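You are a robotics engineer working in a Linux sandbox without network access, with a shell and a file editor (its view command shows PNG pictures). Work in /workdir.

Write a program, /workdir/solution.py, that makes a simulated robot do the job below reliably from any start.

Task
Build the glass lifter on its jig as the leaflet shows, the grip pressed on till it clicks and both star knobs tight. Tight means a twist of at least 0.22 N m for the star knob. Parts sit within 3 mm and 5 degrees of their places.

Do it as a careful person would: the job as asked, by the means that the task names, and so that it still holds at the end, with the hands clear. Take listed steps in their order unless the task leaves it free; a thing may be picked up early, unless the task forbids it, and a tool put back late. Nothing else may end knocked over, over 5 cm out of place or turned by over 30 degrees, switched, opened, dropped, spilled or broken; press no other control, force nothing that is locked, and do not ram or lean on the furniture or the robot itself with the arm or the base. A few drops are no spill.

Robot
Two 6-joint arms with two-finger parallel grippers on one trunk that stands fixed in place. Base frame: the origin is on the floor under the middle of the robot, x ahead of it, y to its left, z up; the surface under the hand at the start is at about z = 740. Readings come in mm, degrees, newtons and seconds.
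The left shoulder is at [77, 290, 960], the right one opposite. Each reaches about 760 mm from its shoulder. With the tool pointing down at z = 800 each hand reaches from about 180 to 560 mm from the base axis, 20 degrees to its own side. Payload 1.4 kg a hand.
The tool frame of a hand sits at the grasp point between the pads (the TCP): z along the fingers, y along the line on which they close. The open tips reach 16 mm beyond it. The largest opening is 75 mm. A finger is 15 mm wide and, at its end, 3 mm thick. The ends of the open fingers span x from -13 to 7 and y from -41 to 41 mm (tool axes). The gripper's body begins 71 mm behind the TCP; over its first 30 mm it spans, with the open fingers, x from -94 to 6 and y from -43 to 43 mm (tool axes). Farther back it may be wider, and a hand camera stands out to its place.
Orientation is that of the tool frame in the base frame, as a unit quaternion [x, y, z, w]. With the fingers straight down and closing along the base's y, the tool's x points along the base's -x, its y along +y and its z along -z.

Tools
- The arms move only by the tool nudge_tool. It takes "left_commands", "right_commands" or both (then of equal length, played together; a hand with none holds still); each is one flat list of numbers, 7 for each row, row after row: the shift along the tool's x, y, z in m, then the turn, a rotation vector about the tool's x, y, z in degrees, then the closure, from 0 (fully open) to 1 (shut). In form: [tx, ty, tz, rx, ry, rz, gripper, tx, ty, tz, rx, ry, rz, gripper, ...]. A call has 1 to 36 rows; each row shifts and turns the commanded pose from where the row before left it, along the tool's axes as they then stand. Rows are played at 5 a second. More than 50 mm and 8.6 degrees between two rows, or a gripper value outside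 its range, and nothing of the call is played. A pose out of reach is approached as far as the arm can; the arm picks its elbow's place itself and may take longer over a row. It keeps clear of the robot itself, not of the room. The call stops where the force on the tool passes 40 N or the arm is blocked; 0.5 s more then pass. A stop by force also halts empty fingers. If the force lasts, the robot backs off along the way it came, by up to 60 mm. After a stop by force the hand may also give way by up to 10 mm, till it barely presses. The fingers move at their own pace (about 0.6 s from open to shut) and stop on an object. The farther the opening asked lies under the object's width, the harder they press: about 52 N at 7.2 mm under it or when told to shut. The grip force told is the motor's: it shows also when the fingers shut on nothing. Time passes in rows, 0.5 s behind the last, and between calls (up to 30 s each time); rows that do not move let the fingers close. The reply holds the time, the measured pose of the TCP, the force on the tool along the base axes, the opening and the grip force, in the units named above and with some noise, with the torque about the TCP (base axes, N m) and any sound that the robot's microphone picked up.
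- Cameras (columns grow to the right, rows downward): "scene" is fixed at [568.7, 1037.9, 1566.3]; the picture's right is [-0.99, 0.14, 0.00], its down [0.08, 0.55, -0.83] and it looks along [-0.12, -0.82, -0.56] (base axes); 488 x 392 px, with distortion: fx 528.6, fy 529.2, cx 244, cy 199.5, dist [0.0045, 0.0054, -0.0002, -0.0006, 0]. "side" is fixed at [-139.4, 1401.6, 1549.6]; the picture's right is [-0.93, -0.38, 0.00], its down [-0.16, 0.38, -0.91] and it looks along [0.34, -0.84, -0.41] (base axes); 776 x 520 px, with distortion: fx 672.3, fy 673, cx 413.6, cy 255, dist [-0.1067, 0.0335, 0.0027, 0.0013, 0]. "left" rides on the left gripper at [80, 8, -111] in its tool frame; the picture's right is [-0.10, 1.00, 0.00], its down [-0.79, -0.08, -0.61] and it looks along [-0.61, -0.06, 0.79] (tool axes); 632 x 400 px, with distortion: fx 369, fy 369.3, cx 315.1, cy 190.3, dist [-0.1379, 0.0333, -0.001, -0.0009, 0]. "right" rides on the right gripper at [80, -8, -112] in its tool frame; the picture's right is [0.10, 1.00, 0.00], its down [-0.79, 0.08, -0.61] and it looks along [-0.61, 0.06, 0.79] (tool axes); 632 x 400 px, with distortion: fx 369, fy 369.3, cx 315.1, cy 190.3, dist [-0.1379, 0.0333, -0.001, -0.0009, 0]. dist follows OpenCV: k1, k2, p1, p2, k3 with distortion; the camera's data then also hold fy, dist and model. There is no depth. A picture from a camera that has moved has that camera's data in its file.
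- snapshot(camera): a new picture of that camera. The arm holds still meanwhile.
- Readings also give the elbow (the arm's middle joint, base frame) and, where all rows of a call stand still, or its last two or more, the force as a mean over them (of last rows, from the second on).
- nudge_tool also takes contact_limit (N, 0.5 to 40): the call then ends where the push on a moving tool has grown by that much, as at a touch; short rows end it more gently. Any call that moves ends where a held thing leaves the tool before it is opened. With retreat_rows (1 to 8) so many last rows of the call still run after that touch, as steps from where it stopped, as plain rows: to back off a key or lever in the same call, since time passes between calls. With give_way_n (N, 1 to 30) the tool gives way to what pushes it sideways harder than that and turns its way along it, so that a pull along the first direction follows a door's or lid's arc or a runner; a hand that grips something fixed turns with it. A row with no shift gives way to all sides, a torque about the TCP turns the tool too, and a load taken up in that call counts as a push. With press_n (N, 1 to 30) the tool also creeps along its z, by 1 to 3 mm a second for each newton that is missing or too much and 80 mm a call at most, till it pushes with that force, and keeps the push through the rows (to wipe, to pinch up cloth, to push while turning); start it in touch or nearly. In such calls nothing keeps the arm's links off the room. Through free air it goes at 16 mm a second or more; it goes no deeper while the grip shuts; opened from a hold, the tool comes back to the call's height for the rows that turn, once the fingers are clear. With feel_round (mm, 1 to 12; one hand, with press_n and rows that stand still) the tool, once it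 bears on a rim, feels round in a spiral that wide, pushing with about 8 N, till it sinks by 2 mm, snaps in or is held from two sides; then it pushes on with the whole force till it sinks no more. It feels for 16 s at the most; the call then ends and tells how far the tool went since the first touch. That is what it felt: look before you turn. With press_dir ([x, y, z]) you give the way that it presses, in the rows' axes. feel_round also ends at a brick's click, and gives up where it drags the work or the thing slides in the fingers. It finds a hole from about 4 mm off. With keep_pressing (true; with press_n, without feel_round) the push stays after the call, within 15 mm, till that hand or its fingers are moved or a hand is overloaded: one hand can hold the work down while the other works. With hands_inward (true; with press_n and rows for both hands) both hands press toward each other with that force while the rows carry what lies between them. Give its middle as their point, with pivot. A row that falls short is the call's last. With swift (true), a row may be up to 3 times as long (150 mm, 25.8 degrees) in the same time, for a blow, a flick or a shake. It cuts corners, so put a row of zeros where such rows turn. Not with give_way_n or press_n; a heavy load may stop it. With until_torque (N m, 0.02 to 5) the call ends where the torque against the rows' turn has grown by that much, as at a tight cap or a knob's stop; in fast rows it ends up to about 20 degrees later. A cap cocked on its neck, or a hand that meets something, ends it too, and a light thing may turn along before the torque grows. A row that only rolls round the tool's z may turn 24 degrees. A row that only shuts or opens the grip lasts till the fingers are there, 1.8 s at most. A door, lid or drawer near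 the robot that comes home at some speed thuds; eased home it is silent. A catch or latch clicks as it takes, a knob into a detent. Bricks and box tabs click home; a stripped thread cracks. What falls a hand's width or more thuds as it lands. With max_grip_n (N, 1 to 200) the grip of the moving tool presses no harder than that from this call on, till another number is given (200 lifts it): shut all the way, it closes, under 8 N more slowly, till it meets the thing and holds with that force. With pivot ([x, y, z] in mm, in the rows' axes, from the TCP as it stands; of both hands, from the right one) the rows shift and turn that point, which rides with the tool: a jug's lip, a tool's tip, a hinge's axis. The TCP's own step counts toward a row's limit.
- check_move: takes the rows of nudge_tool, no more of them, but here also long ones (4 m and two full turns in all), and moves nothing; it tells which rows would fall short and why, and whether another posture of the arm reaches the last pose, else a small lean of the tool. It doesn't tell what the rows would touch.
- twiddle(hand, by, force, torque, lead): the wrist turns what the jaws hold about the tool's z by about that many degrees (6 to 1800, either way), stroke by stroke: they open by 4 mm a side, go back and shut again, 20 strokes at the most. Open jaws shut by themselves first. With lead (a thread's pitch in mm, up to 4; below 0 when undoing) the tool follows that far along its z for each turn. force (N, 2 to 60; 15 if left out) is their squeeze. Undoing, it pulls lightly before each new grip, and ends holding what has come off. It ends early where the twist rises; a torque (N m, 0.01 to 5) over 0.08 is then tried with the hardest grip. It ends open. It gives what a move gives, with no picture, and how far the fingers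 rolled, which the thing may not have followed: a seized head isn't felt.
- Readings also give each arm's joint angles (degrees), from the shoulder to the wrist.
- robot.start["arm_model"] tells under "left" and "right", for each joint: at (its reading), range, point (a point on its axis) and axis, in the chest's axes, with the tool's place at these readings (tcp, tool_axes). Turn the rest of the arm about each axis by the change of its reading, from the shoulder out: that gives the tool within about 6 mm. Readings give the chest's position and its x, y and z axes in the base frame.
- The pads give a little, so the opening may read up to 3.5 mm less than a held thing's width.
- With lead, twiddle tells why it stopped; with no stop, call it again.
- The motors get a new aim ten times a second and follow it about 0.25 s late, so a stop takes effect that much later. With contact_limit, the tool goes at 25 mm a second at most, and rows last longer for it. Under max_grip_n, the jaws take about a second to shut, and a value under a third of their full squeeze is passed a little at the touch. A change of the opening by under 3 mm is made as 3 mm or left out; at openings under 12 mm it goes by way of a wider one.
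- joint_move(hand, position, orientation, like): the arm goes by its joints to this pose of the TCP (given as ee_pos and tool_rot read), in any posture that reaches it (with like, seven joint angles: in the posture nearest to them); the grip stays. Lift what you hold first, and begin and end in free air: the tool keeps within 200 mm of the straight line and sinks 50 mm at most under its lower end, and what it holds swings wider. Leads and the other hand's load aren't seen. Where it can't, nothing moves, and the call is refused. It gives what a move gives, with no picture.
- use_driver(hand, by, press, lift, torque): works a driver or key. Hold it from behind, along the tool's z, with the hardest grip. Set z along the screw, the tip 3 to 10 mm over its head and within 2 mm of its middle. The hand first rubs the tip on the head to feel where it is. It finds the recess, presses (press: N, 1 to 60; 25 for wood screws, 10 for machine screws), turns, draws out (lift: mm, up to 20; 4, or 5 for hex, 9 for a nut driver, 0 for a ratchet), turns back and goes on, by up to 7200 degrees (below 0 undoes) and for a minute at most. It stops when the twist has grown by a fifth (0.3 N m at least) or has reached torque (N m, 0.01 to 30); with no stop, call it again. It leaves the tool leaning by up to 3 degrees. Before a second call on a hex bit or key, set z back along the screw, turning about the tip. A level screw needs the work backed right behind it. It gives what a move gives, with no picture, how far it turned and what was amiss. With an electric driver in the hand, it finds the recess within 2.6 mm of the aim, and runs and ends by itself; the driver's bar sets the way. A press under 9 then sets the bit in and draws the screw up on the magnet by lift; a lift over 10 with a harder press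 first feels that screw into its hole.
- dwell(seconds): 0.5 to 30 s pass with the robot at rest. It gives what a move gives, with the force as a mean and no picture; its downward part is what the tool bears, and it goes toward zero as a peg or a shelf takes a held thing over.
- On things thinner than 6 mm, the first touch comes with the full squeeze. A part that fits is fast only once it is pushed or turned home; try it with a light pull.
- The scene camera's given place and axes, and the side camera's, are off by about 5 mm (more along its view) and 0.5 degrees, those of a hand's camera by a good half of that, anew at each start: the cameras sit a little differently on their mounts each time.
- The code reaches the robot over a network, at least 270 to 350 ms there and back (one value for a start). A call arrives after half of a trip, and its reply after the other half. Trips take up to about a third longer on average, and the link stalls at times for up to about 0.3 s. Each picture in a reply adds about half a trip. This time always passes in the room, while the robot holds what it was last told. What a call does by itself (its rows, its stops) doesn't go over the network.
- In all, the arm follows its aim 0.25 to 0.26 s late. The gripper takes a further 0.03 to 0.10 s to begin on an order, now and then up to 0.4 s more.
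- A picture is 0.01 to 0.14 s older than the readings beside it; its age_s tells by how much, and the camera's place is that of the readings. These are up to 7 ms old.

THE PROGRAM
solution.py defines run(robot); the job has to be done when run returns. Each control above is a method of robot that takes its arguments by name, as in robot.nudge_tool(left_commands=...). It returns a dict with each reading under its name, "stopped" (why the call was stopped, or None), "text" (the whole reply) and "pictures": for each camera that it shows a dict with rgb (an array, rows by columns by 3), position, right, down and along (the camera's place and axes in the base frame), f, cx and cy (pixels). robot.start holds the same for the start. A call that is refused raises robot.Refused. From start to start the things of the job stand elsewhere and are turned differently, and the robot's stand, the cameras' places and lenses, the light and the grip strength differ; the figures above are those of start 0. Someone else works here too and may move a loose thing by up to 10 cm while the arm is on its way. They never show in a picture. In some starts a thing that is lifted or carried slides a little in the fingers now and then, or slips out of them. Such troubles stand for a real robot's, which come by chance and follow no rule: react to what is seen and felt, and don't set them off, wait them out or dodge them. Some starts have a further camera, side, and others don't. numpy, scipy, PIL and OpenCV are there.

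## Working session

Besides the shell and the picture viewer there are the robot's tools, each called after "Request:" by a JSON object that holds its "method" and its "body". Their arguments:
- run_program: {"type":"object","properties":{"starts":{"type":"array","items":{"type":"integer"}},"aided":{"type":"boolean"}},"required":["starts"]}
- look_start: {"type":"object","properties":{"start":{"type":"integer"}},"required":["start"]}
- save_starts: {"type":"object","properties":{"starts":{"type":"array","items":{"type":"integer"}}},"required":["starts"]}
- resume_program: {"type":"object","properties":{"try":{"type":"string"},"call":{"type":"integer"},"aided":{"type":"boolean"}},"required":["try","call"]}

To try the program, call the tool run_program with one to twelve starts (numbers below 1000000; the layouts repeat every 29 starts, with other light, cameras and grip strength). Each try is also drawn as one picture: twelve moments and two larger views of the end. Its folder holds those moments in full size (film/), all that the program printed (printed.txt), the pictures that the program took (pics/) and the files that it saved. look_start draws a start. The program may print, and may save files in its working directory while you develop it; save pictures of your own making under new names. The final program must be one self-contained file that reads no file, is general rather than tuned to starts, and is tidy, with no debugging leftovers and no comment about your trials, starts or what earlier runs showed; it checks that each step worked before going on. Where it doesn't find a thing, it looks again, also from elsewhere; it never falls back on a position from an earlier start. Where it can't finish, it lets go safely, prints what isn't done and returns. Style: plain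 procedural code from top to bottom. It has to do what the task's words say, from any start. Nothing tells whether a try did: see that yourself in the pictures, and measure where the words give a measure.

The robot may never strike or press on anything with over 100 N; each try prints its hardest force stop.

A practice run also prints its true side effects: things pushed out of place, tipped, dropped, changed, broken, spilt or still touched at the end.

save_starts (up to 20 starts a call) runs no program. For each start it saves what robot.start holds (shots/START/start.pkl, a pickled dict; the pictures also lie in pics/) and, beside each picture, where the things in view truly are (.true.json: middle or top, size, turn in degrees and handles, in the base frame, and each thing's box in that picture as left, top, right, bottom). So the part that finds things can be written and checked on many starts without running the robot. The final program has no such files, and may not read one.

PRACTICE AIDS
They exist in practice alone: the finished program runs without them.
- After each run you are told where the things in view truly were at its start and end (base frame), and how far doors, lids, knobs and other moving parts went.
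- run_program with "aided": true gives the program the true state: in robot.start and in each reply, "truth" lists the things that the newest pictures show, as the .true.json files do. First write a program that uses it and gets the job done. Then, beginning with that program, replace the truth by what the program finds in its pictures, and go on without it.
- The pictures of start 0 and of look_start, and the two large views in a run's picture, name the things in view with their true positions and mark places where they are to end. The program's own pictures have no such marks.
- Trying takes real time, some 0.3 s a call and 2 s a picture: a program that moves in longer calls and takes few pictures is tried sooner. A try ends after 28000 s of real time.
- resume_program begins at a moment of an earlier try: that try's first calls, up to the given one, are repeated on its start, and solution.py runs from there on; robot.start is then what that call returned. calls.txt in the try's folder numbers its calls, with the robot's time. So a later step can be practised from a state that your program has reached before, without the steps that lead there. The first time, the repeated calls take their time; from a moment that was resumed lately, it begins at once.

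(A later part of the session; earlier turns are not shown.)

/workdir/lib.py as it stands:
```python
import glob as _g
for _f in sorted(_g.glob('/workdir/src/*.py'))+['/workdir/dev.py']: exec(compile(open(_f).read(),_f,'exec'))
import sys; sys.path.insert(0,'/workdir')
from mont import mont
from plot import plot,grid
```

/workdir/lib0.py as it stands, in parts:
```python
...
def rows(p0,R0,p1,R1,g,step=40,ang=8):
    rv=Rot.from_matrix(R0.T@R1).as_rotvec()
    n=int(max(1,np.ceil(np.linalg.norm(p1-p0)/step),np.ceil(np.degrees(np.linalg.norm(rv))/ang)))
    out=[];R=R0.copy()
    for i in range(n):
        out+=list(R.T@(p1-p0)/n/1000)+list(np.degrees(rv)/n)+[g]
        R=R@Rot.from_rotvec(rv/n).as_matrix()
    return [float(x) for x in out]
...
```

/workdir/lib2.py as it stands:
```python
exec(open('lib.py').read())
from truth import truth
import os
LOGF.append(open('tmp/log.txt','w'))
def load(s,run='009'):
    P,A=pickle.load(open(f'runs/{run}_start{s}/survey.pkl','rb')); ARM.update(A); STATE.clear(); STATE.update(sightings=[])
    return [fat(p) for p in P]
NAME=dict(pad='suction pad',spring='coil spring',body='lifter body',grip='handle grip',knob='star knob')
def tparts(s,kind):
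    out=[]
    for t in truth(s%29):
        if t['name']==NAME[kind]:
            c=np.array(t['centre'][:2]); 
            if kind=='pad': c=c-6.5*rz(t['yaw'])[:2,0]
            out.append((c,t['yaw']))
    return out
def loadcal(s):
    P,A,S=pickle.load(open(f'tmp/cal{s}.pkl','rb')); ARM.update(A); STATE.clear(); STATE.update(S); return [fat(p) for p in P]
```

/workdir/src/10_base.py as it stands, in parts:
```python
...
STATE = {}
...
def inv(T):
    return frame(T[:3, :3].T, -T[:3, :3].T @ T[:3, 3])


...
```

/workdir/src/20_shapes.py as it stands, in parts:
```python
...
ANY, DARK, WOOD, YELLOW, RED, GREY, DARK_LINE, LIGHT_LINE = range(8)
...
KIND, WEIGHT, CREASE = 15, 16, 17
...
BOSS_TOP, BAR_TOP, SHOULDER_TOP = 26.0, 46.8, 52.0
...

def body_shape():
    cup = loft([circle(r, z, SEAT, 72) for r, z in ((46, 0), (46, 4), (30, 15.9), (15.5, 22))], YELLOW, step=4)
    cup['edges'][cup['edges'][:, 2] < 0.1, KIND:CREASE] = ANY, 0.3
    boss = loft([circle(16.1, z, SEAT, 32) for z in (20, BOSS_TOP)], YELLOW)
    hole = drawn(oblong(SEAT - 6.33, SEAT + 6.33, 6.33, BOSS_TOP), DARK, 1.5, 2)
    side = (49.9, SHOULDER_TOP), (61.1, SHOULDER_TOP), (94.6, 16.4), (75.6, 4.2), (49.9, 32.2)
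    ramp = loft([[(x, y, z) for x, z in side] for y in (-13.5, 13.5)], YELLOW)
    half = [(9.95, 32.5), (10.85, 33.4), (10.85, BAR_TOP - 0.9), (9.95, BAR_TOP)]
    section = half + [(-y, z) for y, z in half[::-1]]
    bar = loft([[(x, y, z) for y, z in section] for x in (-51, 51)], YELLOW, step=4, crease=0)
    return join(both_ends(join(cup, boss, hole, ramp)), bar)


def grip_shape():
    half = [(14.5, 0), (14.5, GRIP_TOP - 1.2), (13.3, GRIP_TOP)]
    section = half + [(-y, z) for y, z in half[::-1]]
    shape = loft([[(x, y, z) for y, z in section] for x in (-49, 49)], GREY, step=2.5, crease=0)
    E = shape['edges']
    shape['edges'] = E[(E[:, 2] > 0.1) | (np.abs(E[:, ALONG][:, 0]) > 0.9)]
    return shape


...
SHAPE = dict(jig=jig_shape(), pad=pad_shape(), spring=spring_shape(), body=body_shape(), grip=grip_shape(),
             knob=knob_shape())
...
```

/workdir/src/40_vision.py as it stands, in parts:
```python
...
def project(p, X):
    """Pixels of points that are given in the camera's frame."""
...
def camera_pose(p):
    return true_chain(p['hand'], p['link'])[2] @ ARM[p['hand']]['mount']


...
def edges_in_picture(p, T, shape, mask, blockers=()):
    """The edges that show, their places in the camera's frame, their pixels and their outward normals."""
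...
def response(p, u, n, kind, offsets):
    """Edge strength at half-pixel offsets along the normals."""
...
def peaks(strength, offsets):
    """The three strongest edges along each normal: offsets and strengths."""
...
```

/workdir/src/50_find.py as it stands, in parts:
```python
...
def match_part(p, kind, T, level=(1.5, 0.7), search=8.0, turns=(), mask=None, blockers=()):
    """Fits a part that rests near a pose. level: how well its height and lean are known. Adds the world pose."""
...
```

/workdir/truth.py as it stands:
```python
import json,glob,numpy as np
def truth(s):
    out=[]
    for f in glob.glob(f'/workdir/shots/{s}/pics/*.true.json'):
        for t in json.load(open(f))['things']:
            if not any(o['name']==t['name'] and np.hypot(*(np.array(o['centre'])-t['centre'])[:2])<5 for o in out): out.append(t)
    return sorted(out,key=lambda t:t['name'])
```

```bash
cd /workdir && cat > t26.py <<'E'
exec(open('lib2.py').read())
import inspect
src=open('src/20_shapes.py').read(); a=src.index('def body_shape'); b=src.index('def grip_shape'); code=src[a:b]
def body(top,bot,w,c):
    s=code.replace("half = [(9.95, 32.5), (10.85, 33.4), (10.85, BAR_TOP - 0.9), (9.95, BAR_TOP)]",f"half=[({w-c},{bot}),({w},{bot+c}),({w},{top-c}),({w-c},{top})]")
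    g=dict(globals()); exec(s,g); return g['body_shape']()
V=[]
for s in (0,1,2,3,9,12,14):
    P=loadcal(s); t=[t for t in STATE['things'] if t['kind']=='body'][0]
    for p in P:
        T=inv(camera_pose(p))@t['pose']
        if np.linalg.norm(T[:3,3])<400:
            m=match_part(p,'body',t['pose'],(3,1),6)
            if m['score']>.75 and m['share']>.7: V.append((p,m['T']))
print(len(V))
S=SHAPE['body']; rows={}
for p,T in V:
    E,X,u,n,_=edges_in_picture(p,T,S,p['mask']); k=np.abs(E[:,0])<44
    if k.sum()<6: continue
    E,X,u,n=E[k],X[k],u[k],n[k]; off=np.arange(-7,7.1,.5)
    f,pw=peaks(response(p,u,n,E[:,KIND].astype(int),off),off)
    G=np.stack([((project(p,X+.01*ax)-u)*n).sum(1)/.01 for ax in T[:3,:3].T],1)
    for side in(1,-1):
      for up in(0,1):
        j=(np.sign(E[:,1])==side)&((E[:,2]>40)==up)&(pw[:,0]>1.5)&(E[:,KIND]==YELLOW)
        if j.sum()>5:
            g=G[j].mean(0); sc=np.hypot(g[1],g[2]); ang=np.degrees(np.arctan2(g[2],g[1]*side))
            rows.setdefault(up,[]).append((ang,(np.median(f[j,0])+(G[j]*E[j,:3])[:,1:].sum(1).mean())/sc))
for up in(0,1):
    R=np.array(sorted(rows[up])); print(up,len(R)); 
    A=np.c_[np.cos(np.radians(R[:,0])),np.sin(np.radians(R[:,0]))]; x=np.linalg.lstsq(A,R[:,1],rcond=None)[0]; print(x); print(np.c_[R[:,0],R[:,1]-A@x].T.round(1))
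E
python t26.py
```

```text
8
0 8
[10.05 36.53]
[[-27.1 -19.8 -18.5 -12.9 -12.1 -11.6 -11.5  -9. ]
 [  2.3  -2.4  -2.3   1.5   1.4  -0.6  -0.6   0.8]]
1 8
[10.66 46.39]
[[13.2 16.1 16.2 17.  17.5 22.9 24.2 31.1]
 [ 0.  -0.   0.  -0.   0.   0.  -0.   0. ]]
```

```bash
cd /workdir && ls && wc -l src/*.py && cat build.py dev.py ed.py && cat src/10_base.py src/20_shapes.py
```

```text
build.py
crops.py
data.py
dev.py
ed.py
kin.py
kin0.py
lib.py
lib0.py
lib2.py
m_a.py
m_b.py
m_survey.py
models.py
mont.py
mv.py
parts.py
pics
plot.py
runs
shape.py
shots
solution.py
src
start0
t1.py
t10.py
t11.py
t12.py
t13.py
t14.py
t15.py
t16.py
t17.py
t18.py
t19.py
t2.py
t20.py
t21.py
t22.py
t23.py
t24.py
t25.py
t26.py
t3.py
t4.py
t5.py
t6.py
t7.py
t8.py
t9.py
tmp
truth.py
vis.py
  217 src/10_base.py
  194 src/20_shapes.py
  166 src/30_motion.py
  235 src/40_vision.py
  172 src/50_find.py
  238 src/60_plan.py
  107 src/70_look.py
  212 src/80_handle.py
   17 src/90_run.py
 1558 total
import sys,glob,re
main=sys.argv[1] if len(sys.argv)>1 else None
src=''.join(open(f).read() for f in sorted(glob.glob('/workdir/src/*.py')))
if main=='final':
    src=''.join(l for l in src.splitlines(True) if not l.rstrip().endswith('#D')).rstrip()+'\n'
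else:
    src+='\n'+open('/workdir/dev.py').read()
    if main: src+='\n'+open(main).read()
open('/workdir/solution.py','w').write(src); compile(src,'solution.py','exec')
import pickle,time,traceback,copy
np.set_printoptions(precision=2,suppress=True,linewidth=200)
LOGF=[]
def log(*a):
    s='%3d %6.1f '%(len(getattr(STATE.get('robot'),'calls',[])),STATE['reply']['time'] if 'reply' in STATE else 0)+' '.join(str(round(float(x),2)) if isinstance(x,(float,np.floating)) else str(x) for x in a)
    if not LOGF: LOGF.append(open('log.txt','w'))
    LOGF[0].write(s+'\n'); LOGF[0].flush()
def say(*a):
    log('##',*a); print(*[round(float(x),2) if isinstance(x,(float,np.floating)) else x for x in a])
class Logged:
    def __init__(s,robot): s._r=robot; s.start=robot.start; s.Refused=robot.Refused; s.calls=[]; s.t0=time.time()
    def __getattr__(s,n):
        f=getattr(s._r,n)
        def call(**k):
            r=f(**k); s.calls.append((n,k,{a:b for a,b in dict(r).items() if a!='pictures'},{h:ARM[h].get('aim') for h in ARM}))
            extra=[l for l in r['text'].split('\n') if not l.startswith(('left','right','time','chest','picture','taken'))]
            if extra and n!='snapshot': log('   reply',n,extra)
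            return r
        return call
    def save(s): pickle.dump(s.calls,open('calls.pkl','wb')); pickle.dump(KEPT,open('kept.pkl','wb'))
def draw(p,fits,scale=1.5):
    im=cv2.resize(np.clip(p['image'],0,255).astype(np.uint8)[...,::-1],None,fx=scale,fy=scale,interpolation=cv2.INTER_CUBIC)
    for m in fits:
        if m and m.get('count'):
            for a,g in zip(project(p,apply(m['T'],m['edges'][:,:3])),m['good']): cv2.circle(im,tuple(np.round(((a+.5)*scale-.5)*16).astype(int).tolist()),12,(0,255,0) if g else (255,0,255),-1,cv2.LINE_AA,4)
    return im
def show(name,p,*fits):
    cv2.imwrite('v%03d_%s.jpg'%(len(getattr(STATE.get('robot'),'calls',[])),name),cv2.rotate(draw(p,fits),cv2.ROTATE_180),[1,92])
def slim(p): return dict(p,image=np.clip(p['image']*.8,0,255).round().astype(np.uint8))
def fat(p): return dict(p,image=p['image'].astype(np.float32)/.8)
def checkpoint(name):
    S={k:v for k,v in STATE.items() if k not in('robot','reply')}
    A={h:dict(ARM[h],lens={k:(v if k!='image' else None) for k,v in ARM[h]['lens'].items() if k!='colours'}) for h in ARM}
    pickle.dump((S,A),open('cp_%s.pkl'%name,'wb')); log('checkpoint',name)
def restore(robot,path):
    S,A=pickle.load(open(path,'rb')); STATE.clear(); STATE.update(S,robot=robot); ARM.update(A); STATE['reply']=dict(time=0)
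def torques(h):
    r=STATE['reply']; P,A,T=chain(h,ARM[h]['q'])
    return np.cross(A,T[:3,3]-P)@np.array(r[h+'_force'])/1000+A@np.array(r[h+'_ft_torque'])
KEPT=[]
_show=show
def show(name,p,*fits):
    _show(name,p,*fits)
    KEPT.append(dict(name=name,call=len(getattr(STATE.get('robot'),'calls',[])),p=slim({k:v for k,v in p.items() if k!='colours'}),T=[m and m['T'] for m in fits],arm=copy.deepcopy({k:v for k,v in ARM[p['hand']].items() if k!='lens'}),things=copy.deepcopy(STATE.get('things')),jig=STATE.get('jig')))
def sub(f,*pairs):
    p='/workdir/src/'+f if '/' not in f and f[0].isdigit() else '/workdir/'+f; s=open(p).read()
    for a,b in zip(pairs[::2],pairs[1::2]):
        assert s.count(a)==1,(s.count(a),a)
        s=s.replace(a,b)
    open(p,'w').write(s)
def cut(f,a,b,new):
    p='/workdir/src/'+f; s=open(p).read(); i=s.index(a); j=s.index(b,i) if b else len(s)
    open(p,'w').write(s[:i]+new+s[j:])
"""Builds the glass lifter on its jig: pads, springs, body, grip, star knobs.

Units are mm and degrees; poses are 4x4 matrices. The world frame is the base frame, levelled on the jig.
"""
import itertools

import cv2
import numpy as np
from scipy.spatial import ConvexHull
from scipy.spatial.transform import Rotation

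HANDS = ('left', 'right')
SIDE = {'left': 1.0, 'right': -1.0}
OTHER = {'left': 'right', 'right': 'left'}
TABLE = 740.0
JIG_TOP = 752.0
OPEN = 75.0

STATE = {}
ARM = {}


class Failed(Exception):
    """A step could not be completed."""


# ------------------------------------------------------------------ poses

FLIP = np.diag([-1.0, 1.0, -1.0])
UP = np.array([0.0, 0.0, 1.0])


def rx(a):
    c, s = np.cos(np.radians(a)), np.sin(np.radians(a))
    return np.array([[1, 0, 0], [0, c, -s], [0, s, c]])


def ry(a):
    c, s = np.cos(np.radians(a)), np.sin(np.radians(a))
    return np.array([[c, 0, s], [0, 1, 0], [-s, 0, c]])


def rz(a):
    c, s = np.cos(np.radians(a)), np.sin(np.radians(a))
    return np.array([[c, -s, 0], [s, c, 0], [0, 0, 1]])


def rotm(v):
    return cv2.Rodrigues(np.radians(np.asarray(v, float)))[0]


def rotvec(R):
    return np.degrees(Rotation.from_matrix(R).as_rotvec())


def frame(R, p=0.0):
    T = np.eye(4)
    T[:3, :3], T[:3, 3] = R, p
    return T


def shift(p):
    return frame(np.eye(3), p)


def inv(T):
    return frame(T[:3, :3].T, -T[:3, :3].T @ T[:3, 3])


def apply(T, X):
    return np.asarray(X, float) @ T[:3, :3].T + T[:3, 3]


def twist(d):
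    return frame(rotm(d[3:]), d[:3])


def untwist(T):
    return np.r_[T[:3, 3], rotvec(T[:3, :3])]


def adjoint(T):
    """Maps a small shift and turn given in the frame T to the frame that T is given in."""
    R = T[:3, :3]
    return np.block([[R, np.radians(np.cross(T[:3, 3], R.T).T)], [np.zeros((3, 3)), R]])


def unit(v):
    return v / (np.linalg.norm(v, axis=-1, keepdims=True) + 1e-12)


def yaw_of(T):
    return np.degrees(np.arctan2(T[1, 0], T[0, 0]))


def lean_of(T):
    return np.degrees(np.arccos(np.clip(T[2, 2], -1, 1)))


def wrap(a, period=360.0):
    return (a + period / 2) % period - period / 2


def apart(A, B):
    """Level distance between two poses."""
    return np.hypot(*(A[:2, 3] - B[:2, 3]))


def pointing(p, yaw=0.0, pitch=0.0):
    """A tool pose: fingers down, the camera looking along yaw, the tips pitched that way."""
    return frame(rz(yaw) @ ry(-pitch) @ FLIP, p)


def between(A, B, s):
    return frame(A[:3, :3] @ rotm(s * rotvec(A[:3, :3].T @ B[:3, :3])), A[:3, 3] + s * (B[:3, 3] - A[:3, 3]))


# ------------------------------------------------------------------ arm model

LOW = np.array([-140.0, -80.0, -58.0, -172.0, -80.0, -112.0])
HIGH = np.array([140.0, 110.0, 80.0, -8.0, 80.0, 112.0])
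TCP_OFFSET = np.array([-44.0, 0.0, -166.3])
LINK_MASS = np.array([1.4, 1.0, 0.45, 0.35, 0.8])
SAG = np.array([0.0, 0.06, 0.25, 0.55, 0.5, 0.0])
PLAY = np.array([0.17, 0.09, 0.04, 0.08, 0.12, 0.07])


def shoulder(h):
    return np.array([60.0, 300.0 * SIDE[h], 960.0])


def chain(h, a):
    """Joint places, joint axes and tool pose of the ideal arm."""
    R1 = rz(a[0])
    R2 = R1 @ ry(a[1])
    R3 = R2 @ ry(a[2])
    R4 = R3 @ ry(a[3])
    R5 = R4 @ rx(a[4])
    R6 = R5 @ rz(a[5])
    places = np.cumsum([shoulder(h), 20 * R1[:, 0], 264 * R2[:, 2], R3 @ [245, 0, 60], -74 * R4[:, 2], np.zeros(3)], 0)
    axes = np.array([UP, R1[:, 1], R1[:, 1], R1[:, 1], R4[:, 0], R5[:, 2]])
    return places, axes, frame(R6 @ FLIP, places[5] + R6 @ TCP_OFFSET)


def forward(h, a):
    return chain(h, a)[2]


def backward(h, T):
    """Joint angles of the ideal arm for a tool pose, or None."""
    R = T[:3, :3] @ FLIP
    wrist = T[:3, 3] - R @ TCP_OFFSET - shoulder(h)
    a1 = np.degrees(np.arctan2(wrist[1], wrist[0]))
    M = rz(-a1) @ R
    pitch, a5, a6 = np.degrees([np.arctan2(M[0, 2], M[2, 2]), np.arcsin(-M[1, 2]), np.arctan2(M[1, 0], M[1, 1])])
    u = rz(-a1) @ wrist + ry(pitch) @ [0, 0, 74] - [20, 0, 0]
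    fore = np.hypot(245, 60)
    cosine = (u @ u - 264 ** 2 - fore ** 2) / (2 * 264 * fore)
    if abs(cosine) > 1:
        return None
    bend = np.arccos(cosine)
    a2 = np.degrees(np.arctan2(u[0], u[2]) - np.arctan2(fore * np.sin(bend), 264 + fore * cosine))
    a3 = np.degrees(bend - np.arctan2(245, 60))
    return np.array([a1, a2, a3, pitch - a2 - a3, a5, a6])


def levers(places, axes, point):
    """Shift of a point (mm) and turn (degrees) for one degree about each axis."""
    return np.vstack([np.radians(np.cross(axes, point - places).T), axes.T])


def gravity(h, q):
    """Torque of the arm's own weight on each joint, N m."""
    P, A, T = chain(h, q)
    middles = np.array([(P[1] + P[2]) / 2, (P[2] + P[3]) / 2, (P[3] + P[4]) / 2, P[4], apply(T, [-35, 0, -100])])
    arms = np.cross(middles[None] - P[:, None], -9.81e-3 * UP) * LINK_MASS[None, :, None]
    return ((arms * A[:, None]).sum(2) * np.triu(np.ones((6, 5)), -1)).sum(1)


def read_joints(reply, h):
    """Joint angles, sharpened with the finer readings of the tool and the elbow."""
    r = np.array(reply[h + '_joint angles'])[[0, 1, 3, 4, 5, 6]] - [0, 0, 90, 90, 90, 0]
    q = r * [-SIDE[h], 1, 1, 1, SIDE[h], SIDE[h]]
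    P, A, T = chain(h, q)
    R = Rotation.from_quat(reply[h + '_tool_rot']).as_matrix()
    rows = np.vstack([np.eye(6), levers(P, A, T[:3, 3]), levers(P, A, P[2])[:3] * [1, 1, 0, 0, 0, 0]])
    gaps = np.r_[np.zeros(6), reply[h + '_ee_pos'] - T[:3, 3], rotvec(R @ T[:3, :3].T), reply[h + '_elbow'] - P[2]]
    noise = np.repeat([0.03, 0.03, 0.1, 0.06, 0.15], 3)
    return q + np.linalg.lstsq(rows / noise[:, None], gaps / noise, rcond=None)[0]


def footing(h):
    """How the arm's base truly stands, as a correction in the world frame."""
    return shift(shoulder(h)) @ twist(ARM[h]['errors'][6:]) @ shift(-shoulder(h))


def true_chain(h, link):
    P, A, T = chain(h, link + ARM[h]['errors'][:6] + SAG * gravity(h, link))
    B = footing(h)
    return apply(B, P), A @ B[:3, :3].T, B @ T


def tool_pose(h):
    return true_chain(h, ARM[h]['link'])[2]


def joints_for(h, T, slack=0.0):
    """Joint readings that bring the true tool to a pose, or None if that is out of range."""
    a = backward(h, inv(footing(h)) @ T)
    if a is None:
        return None
    q = a - ARM[h]['errors'][:6]
    if (q < LOW - slack).any() or (q > HIGH + slack).any():
        return None
    return q - SAG * gravity(h, q)


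# ------------------------------------------------------------------ shapes of the parts

ANY, DARK, WOOD, YELLOW, RED, GREY, DARK_LINE, LIGHT_LINE = range(8)
TINT = np.array([[0, 0, 0], [0.33, 0.34, 0.33], [-0.7, -0.3, 0], [-0.3, -0.45, 0.75], [-0.45, 0.55, 0.35],
                 [-1.3, 0.1, 1.0], [0.5, 0.4, 0.1], [-0.33, -0.34, -0.33]])
GREY_ON_WOOD = np.array([0.77, 0.07, -1.14])
POINT, ALONG, OUT, FACE_A, FACE_B = (slice(k, k + 3) for k in range(0, 15, 3))
KIND, WEIGHT, CREASE = 15, 16, 17


def edges(A, B, out, kind, weight=1.0, step=3.0, face_a=UP, face_b=UP, crease=-1.0):
    """Samples segments into rows; the columns are named above. A crease below 0 means a drawn line."""
    A, B = np.atleast_2d(A).astype(float), np.atleast_2d(B).astype(float)
    n = np.maximum(1, np.round(np.linalg.norm(B - A, axis=1) / step)).astype(int)
    i = np.repeat(np.arange(len(A)), n)
    s = (np.arange(len(i)) - np.repeat(np.cumsum(n) - n, n) + 0.5) / n[i]
    vectors = [unit(np.broadcast_to(v, A.shape)[i]) for v in (B - A, out, face_a, face_b)]
    numbers = [np.broadcast_to(v, len(A))[i] for v in (kind, weight, crease)]
    return np.column_stack([A[i] + s[:, None] * (B - A)[i], *vectors, *numbers])


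def circle(r, z, x=0.0, n=48):
    a = (np.arange(n) + 0.5) * 2 * np.pi / n
    return np.c_[x + r * np.cos(a), r * np.sin(a), z + 0 * a]


def oblong(x0, x1, w, z):
    return np.array([[x1, w, z], [x0, w, z], [x0, -w, z], [x1, -w, z]], float)


def loft(rings, kind, weight=1.0, step=3.0, crease=0.4, core=None):
    """A solid drawn through a stack of outlines: its edges, its corners and its bounding planes."""
    R = np.array(rings, float)
    N = np.roll(R, -1, 1)
    cap = unit(np.cross(R[0] - R[0].mean(0), N[0] - R[0].mean(0)).sum(0))
    turn = np.sign(cap @ (R[-1] - R[0]).mean(0))
    faces = turn * unit(np.cross(N[1:] - R[:-1], R[1:] - N[:-1]))
    caps = np.tile(turn * cap, (1, R.shape[1], 1))
    bands = np.concatenate([-caps, faces, caps])
    pairs = (R, R[:-1]), (N, R[1:]), (bands[:-1], faces), (bands[1:], np.roll(faces, 1, 1))
    A, B, face_a, face_b = (np.vstack([a.reshape(-1, 3), b.reshape(-1, 3)]) for a, b in pairs)
    sharp = crease * ((face_a * face_b).sum(1) < 0.8)
    hull = ConvexHull(np.vstack(rings if core is None else core))
    return dict(edges=edges(A, B, face_a + face_b, kind, weight, step, face_a, face_b, sharp),
                corners=[R.reshape(-1, 3)], planes=[np.unique(hull.equations.round(5), axis=0)])


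def drawn(ring, kind, weight=1.0, step=3.0, keep=slice(None)):
    """A level outline on a surface."""
    ends = np.roll(ring, -1, 0)
    return dict(edges=edges(ring[keep], ends[keep], np.cross(ends - ring, UP)[keep], kind, weight, step),
                corners=[], planes=[])


def join(*shapes):
    return dict(edges=np.vstack([s['edges'] for s in shapes]),
                corners=[c for s in shapes for c in s['corners']], planes=[p for s in shapes for p in s['planes']])


def moved(T, shape):
    E = shape['edges'].copy()
    for columns in (POINT, ALONG, OUT, FACE_A, FACE_B):
        E[:, columns] = E[:, columns] @ T[:3, :3].T
    E[:, POINT] += T[:3, 3]
    return dict(edges=E, corners=[apply(T, c) for c in shape['corners']], planes=[p @ inv(T) for p in shape['planes']])


def both_ends(shape):
    return join(shape, moved(frame(rz(180)), shape))


SEAT = 120.0
PAD_THICK, SHANK_TOP, STUD_TOP = 6.0, 25.5, 46.5
SPRING_TOP = 13.6
BOSS_TOP, BAR_TOP, SHOULDER_TOP = 26.0, 46.8, 52.0
GRIP_TOP = 13.7
KNOB_TOP = 18.0


def jig_shape():
    board = loft([oblong(-194.6, 194.6, 59.7, z) for z in (-11.5, 0)], WOOD, step=5, crease=1)
    board['edges'][board['edges'][:, 2] < -1, WEIGHT] = 0.2
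    angle = np.abs(np.arange(72) * 5 - 175)
    ring = drawn(circle(45.5, 0, SEAT, 72), DARK_LINE, step=4, keep=(angle < 158) & (np.abs(angle - 55) > 9))
    return join(board, both_ends(join(ring, drawn(oblong(167, 179, 4, 0), DARK, step=2, keep=[3]))))


def pad_shape():
    disc = loft([circle(45, z, n=72) for z in (0, PAD_THICK)], GREY, crease=0)
    tab = loft([oblong(43, 57.7, 5.7, z) for z in (0, 3.3)], GREY, step=2, crease=0)
    shank = loft([oblong(-w, w, w, z) for w, z in ((6, PAD_THICK), (6, SHANK_TOP), (3, 30.5))], ANY, 0.6)
    stud = loft([circle(4, z, n=16) for z in (29.5, STUD_TOP - 0.7)], ANY, 0.5, crease=0)
    return join(disc, tab, shank, stud, drawn(circle(30, PAD_THICK), ANY))


def spring_shape():
    rings = [circle(r, z, n=40) for r, z in ((11.45, 0), (12.45, 1.2), (12.45, SPRING_TOP - 1.2), (11.45, SPRING_TOP))]
    return join(loft(rings, GREY, step=1.5, crease=0), drawn(circle(10.4, SPRING_TOP - 0.3, n=40), ANY, 0.8))


def body_shape():
    cup = loft([circle(r, z, SEAT, 72) for r, z in ((46, 0), (46, 4), (30, 15.9), (15.5, 22))], YELLOW, step=4)
    cup['edges'][cup['edges'][:, 2] < 0.1, KIND:CREASE] = ANY, 0.3
    boss = loft([circle(16.1, z, SEAT, 32) for z in (20, BOSS_TOP)], YELLOW)
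    hole = drawn(oblong(SEAT - 6.33, SEAT + 6.33, 6.33, BOSS_TOP), DARK, 1.5, 2)
    side = (49.9, SHOULDER_TOP), (61.1, SHOULDER_TOP), (94.6, 16.4), (75.6, 4.2), (49.9, 32.2)
    ramp = loft([[(x, y, z) for x, z in side] for y in (-13.5, 13.5)], YELLOW)
    half = [(9.95, 32.5), (10.85, 33.4), (10.85, BAR_TOP - 0.9), (9.95, BAR_TOP)]
    section = half + [(-y, z) for y, z in half[::-1]]
    bar = loft([[(x, y, z) for y, z in section] for x in (-51, 51)], YELLOW, step=4, crease=0)
    return join(both_ends(join(cup, boss, hole, ramp)), bar)


def grip_shape():
    half = [(14.5, 0), (14.5, GRIP_TOP - 1.2), (13.3, GRIP_TOP)]
    section = half + [(-y, z) for y, z in half[::-1]]
    shape = loft([[(x, y, z) for y, z in section] for x in (-49, 49)], GREY, step=2.5, crease=0)
    E = shape['edges']
    shape['edges'] = E[(E[:, 2] > 0.1) | (np.abs(E[:, ALONG][:, 0]) > 0.9)]
    return shape


def knob_shape():
    r = 19.7 + 1.15 * np.cos(7 * (np.arange(56) + 0.5) * 2 * np.pi / 56)
    rings = [circle(r, 7.3, n=56), circle(r, KNOB_TOP - 1.3, n=56), circle(r - 1.3, KNOB_TOP, n=56)]
    star = loft(rings, RED, crease=0.6, core=[circle(18.5, 7.3), circle(18.5, KNOB_TOP)])
    E = star['edges']
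    E[E[:, 2] < 8, KIND:CREASE] = ANY, 0.5
    star['edges'] = E[np.abs(E[:, ALONG][:, 2]) < 0.1]
    hub = loft([circle(10, z, n=24) for z in (0, 7.3)], ANY, 0.3, crease=0)
    return join(star, hub, drawn(circle(4.0, KNOB_TOP, n=20), DARK, 1.0))


SHAPE = dict(jig=jig_shape(), pad=pad_shape(), spring=spring_shape(), body=body_shape(), grip=grip_shape(),
             knob=knob_shape())
SYMMETRY = dict(jig=180.0, pad=360.0, spring=0.0, body=180.0, grip=180.0, knob=360 / 7)


def finger_edges(h, width):
    """The outline of the fingers in their own camera, in the tool frame."""
    w, s, found = width / 2, SIDE[h], []
    for f in (1, -1):
        found.append(edges([7.36, f * (w + 1.41), 14], [7.73, f * (w + 6.02), -12.4], [0, f, 0], DARK))
        found.append(edges([7.78, f * (w + 7.24), -16.4], [8.1, f * (w + 20.01), -47.3], [0, f, 0], DARK))
        if w > 30:
            found.append(edges([-13.65, f * w, 8], [-39.46, f * w, -32], [0, -f, 0], DARK))
            found.append(edges([5, f * w, 15.8], [-3, f * w, 15.8], [0, -f, 0], DARK, step=1.5))
    if w > 30:
        found.append(edges([6.14, s * (w - 12), -63.03], [6.14, s * (w - 28), -63.03], UP, DARK, step=2))
        found.append(edges([6.14, s * (w - 35.4), -65], [6.14, s * (w - 35.4), -70], [0, -s, 0], DARK, step=1))
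        found.append(edges([-2, -s * 2, -69.23], [-2, -s * 18, -69.23], UP, DARK, step=2))
    return dict(edges=np.vstack(found), corners=[], planes=[], always=True)


def hand_pieces(h, width):
    """Convex pieces of the gripper, in the tool frame."""
    w = width / 2
    levels = (16, -9, 1.5), (-14, -28, 6.5), (-51, -53, 23), (-68, -80, 24)
    pieces = [[(x, f * (w + y), z) for z, back, thick in pair for x in (8, back) for y in (0, thick)]
              for f in (1, -1) for pair in zip(levels, levels[1:])]
    pieces.append([(x, SIDE[h] * (w + y), z) for x in (7, -15) for y in (-36, 22) for z in (-62, -72)])
    pieces.append([(x, y, z) for x in (7, -94) for y in (-43, 43) for z in (-69, -100)])
    return [np.array(piece, float) for piece in pieces]


def crossings(shape, X, eye):
    """For each point, as seen from the eye: is a solid in front of it, and is one behind it?"""
    front, back = np.zeros(len(X), bool), np.zeros(len(X), bool)
    for planes in shape['planes']:
        rate = (X - eye) @ planes[:, :3].T
        t = -(planes[:, :3] @ eye + planes[:, 3] + 0.35) / np.where(rate == 0, 1e-12, rate)
        enter = np.where(rate < 0, t, 0).max(1)
        hit = enter < np.where(rate >= 0, t, 9).min(1)
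        front |= hit & (enter < 1)
        back |= hit & (enter >= 1)
    return front, back


def outline(shape, eye):
    """The edges of a shape that show from the eye."""
    E = shape['edges']
    if shape.get('always'):
        return E
    view = unit(eye - E[:, POINT])
    a, b, end_on = ((view * E[:, columns]).sum(1) for columns in (FACE_A, FACE_B, ALONG))
    shown = ((a * b < 0) | ((np.minimum(a, b) > 0.15) & (E[:, CREASE] != 0))) & (np.abs(end_on) < 0.95)
    E, rim = E[shown], (a * b < 0)[shown]
    front, back = crossings(shape, E[:, POINT], eye)
    inner = (E[:, CREASE] >= 0) & (back | ~rim)
    E[inner, KIND] = ANY
    E[inner, WEIGHT] *= np.where(rim, 0.4, E[:, CREASE])[inner]
    return E[~front]
```

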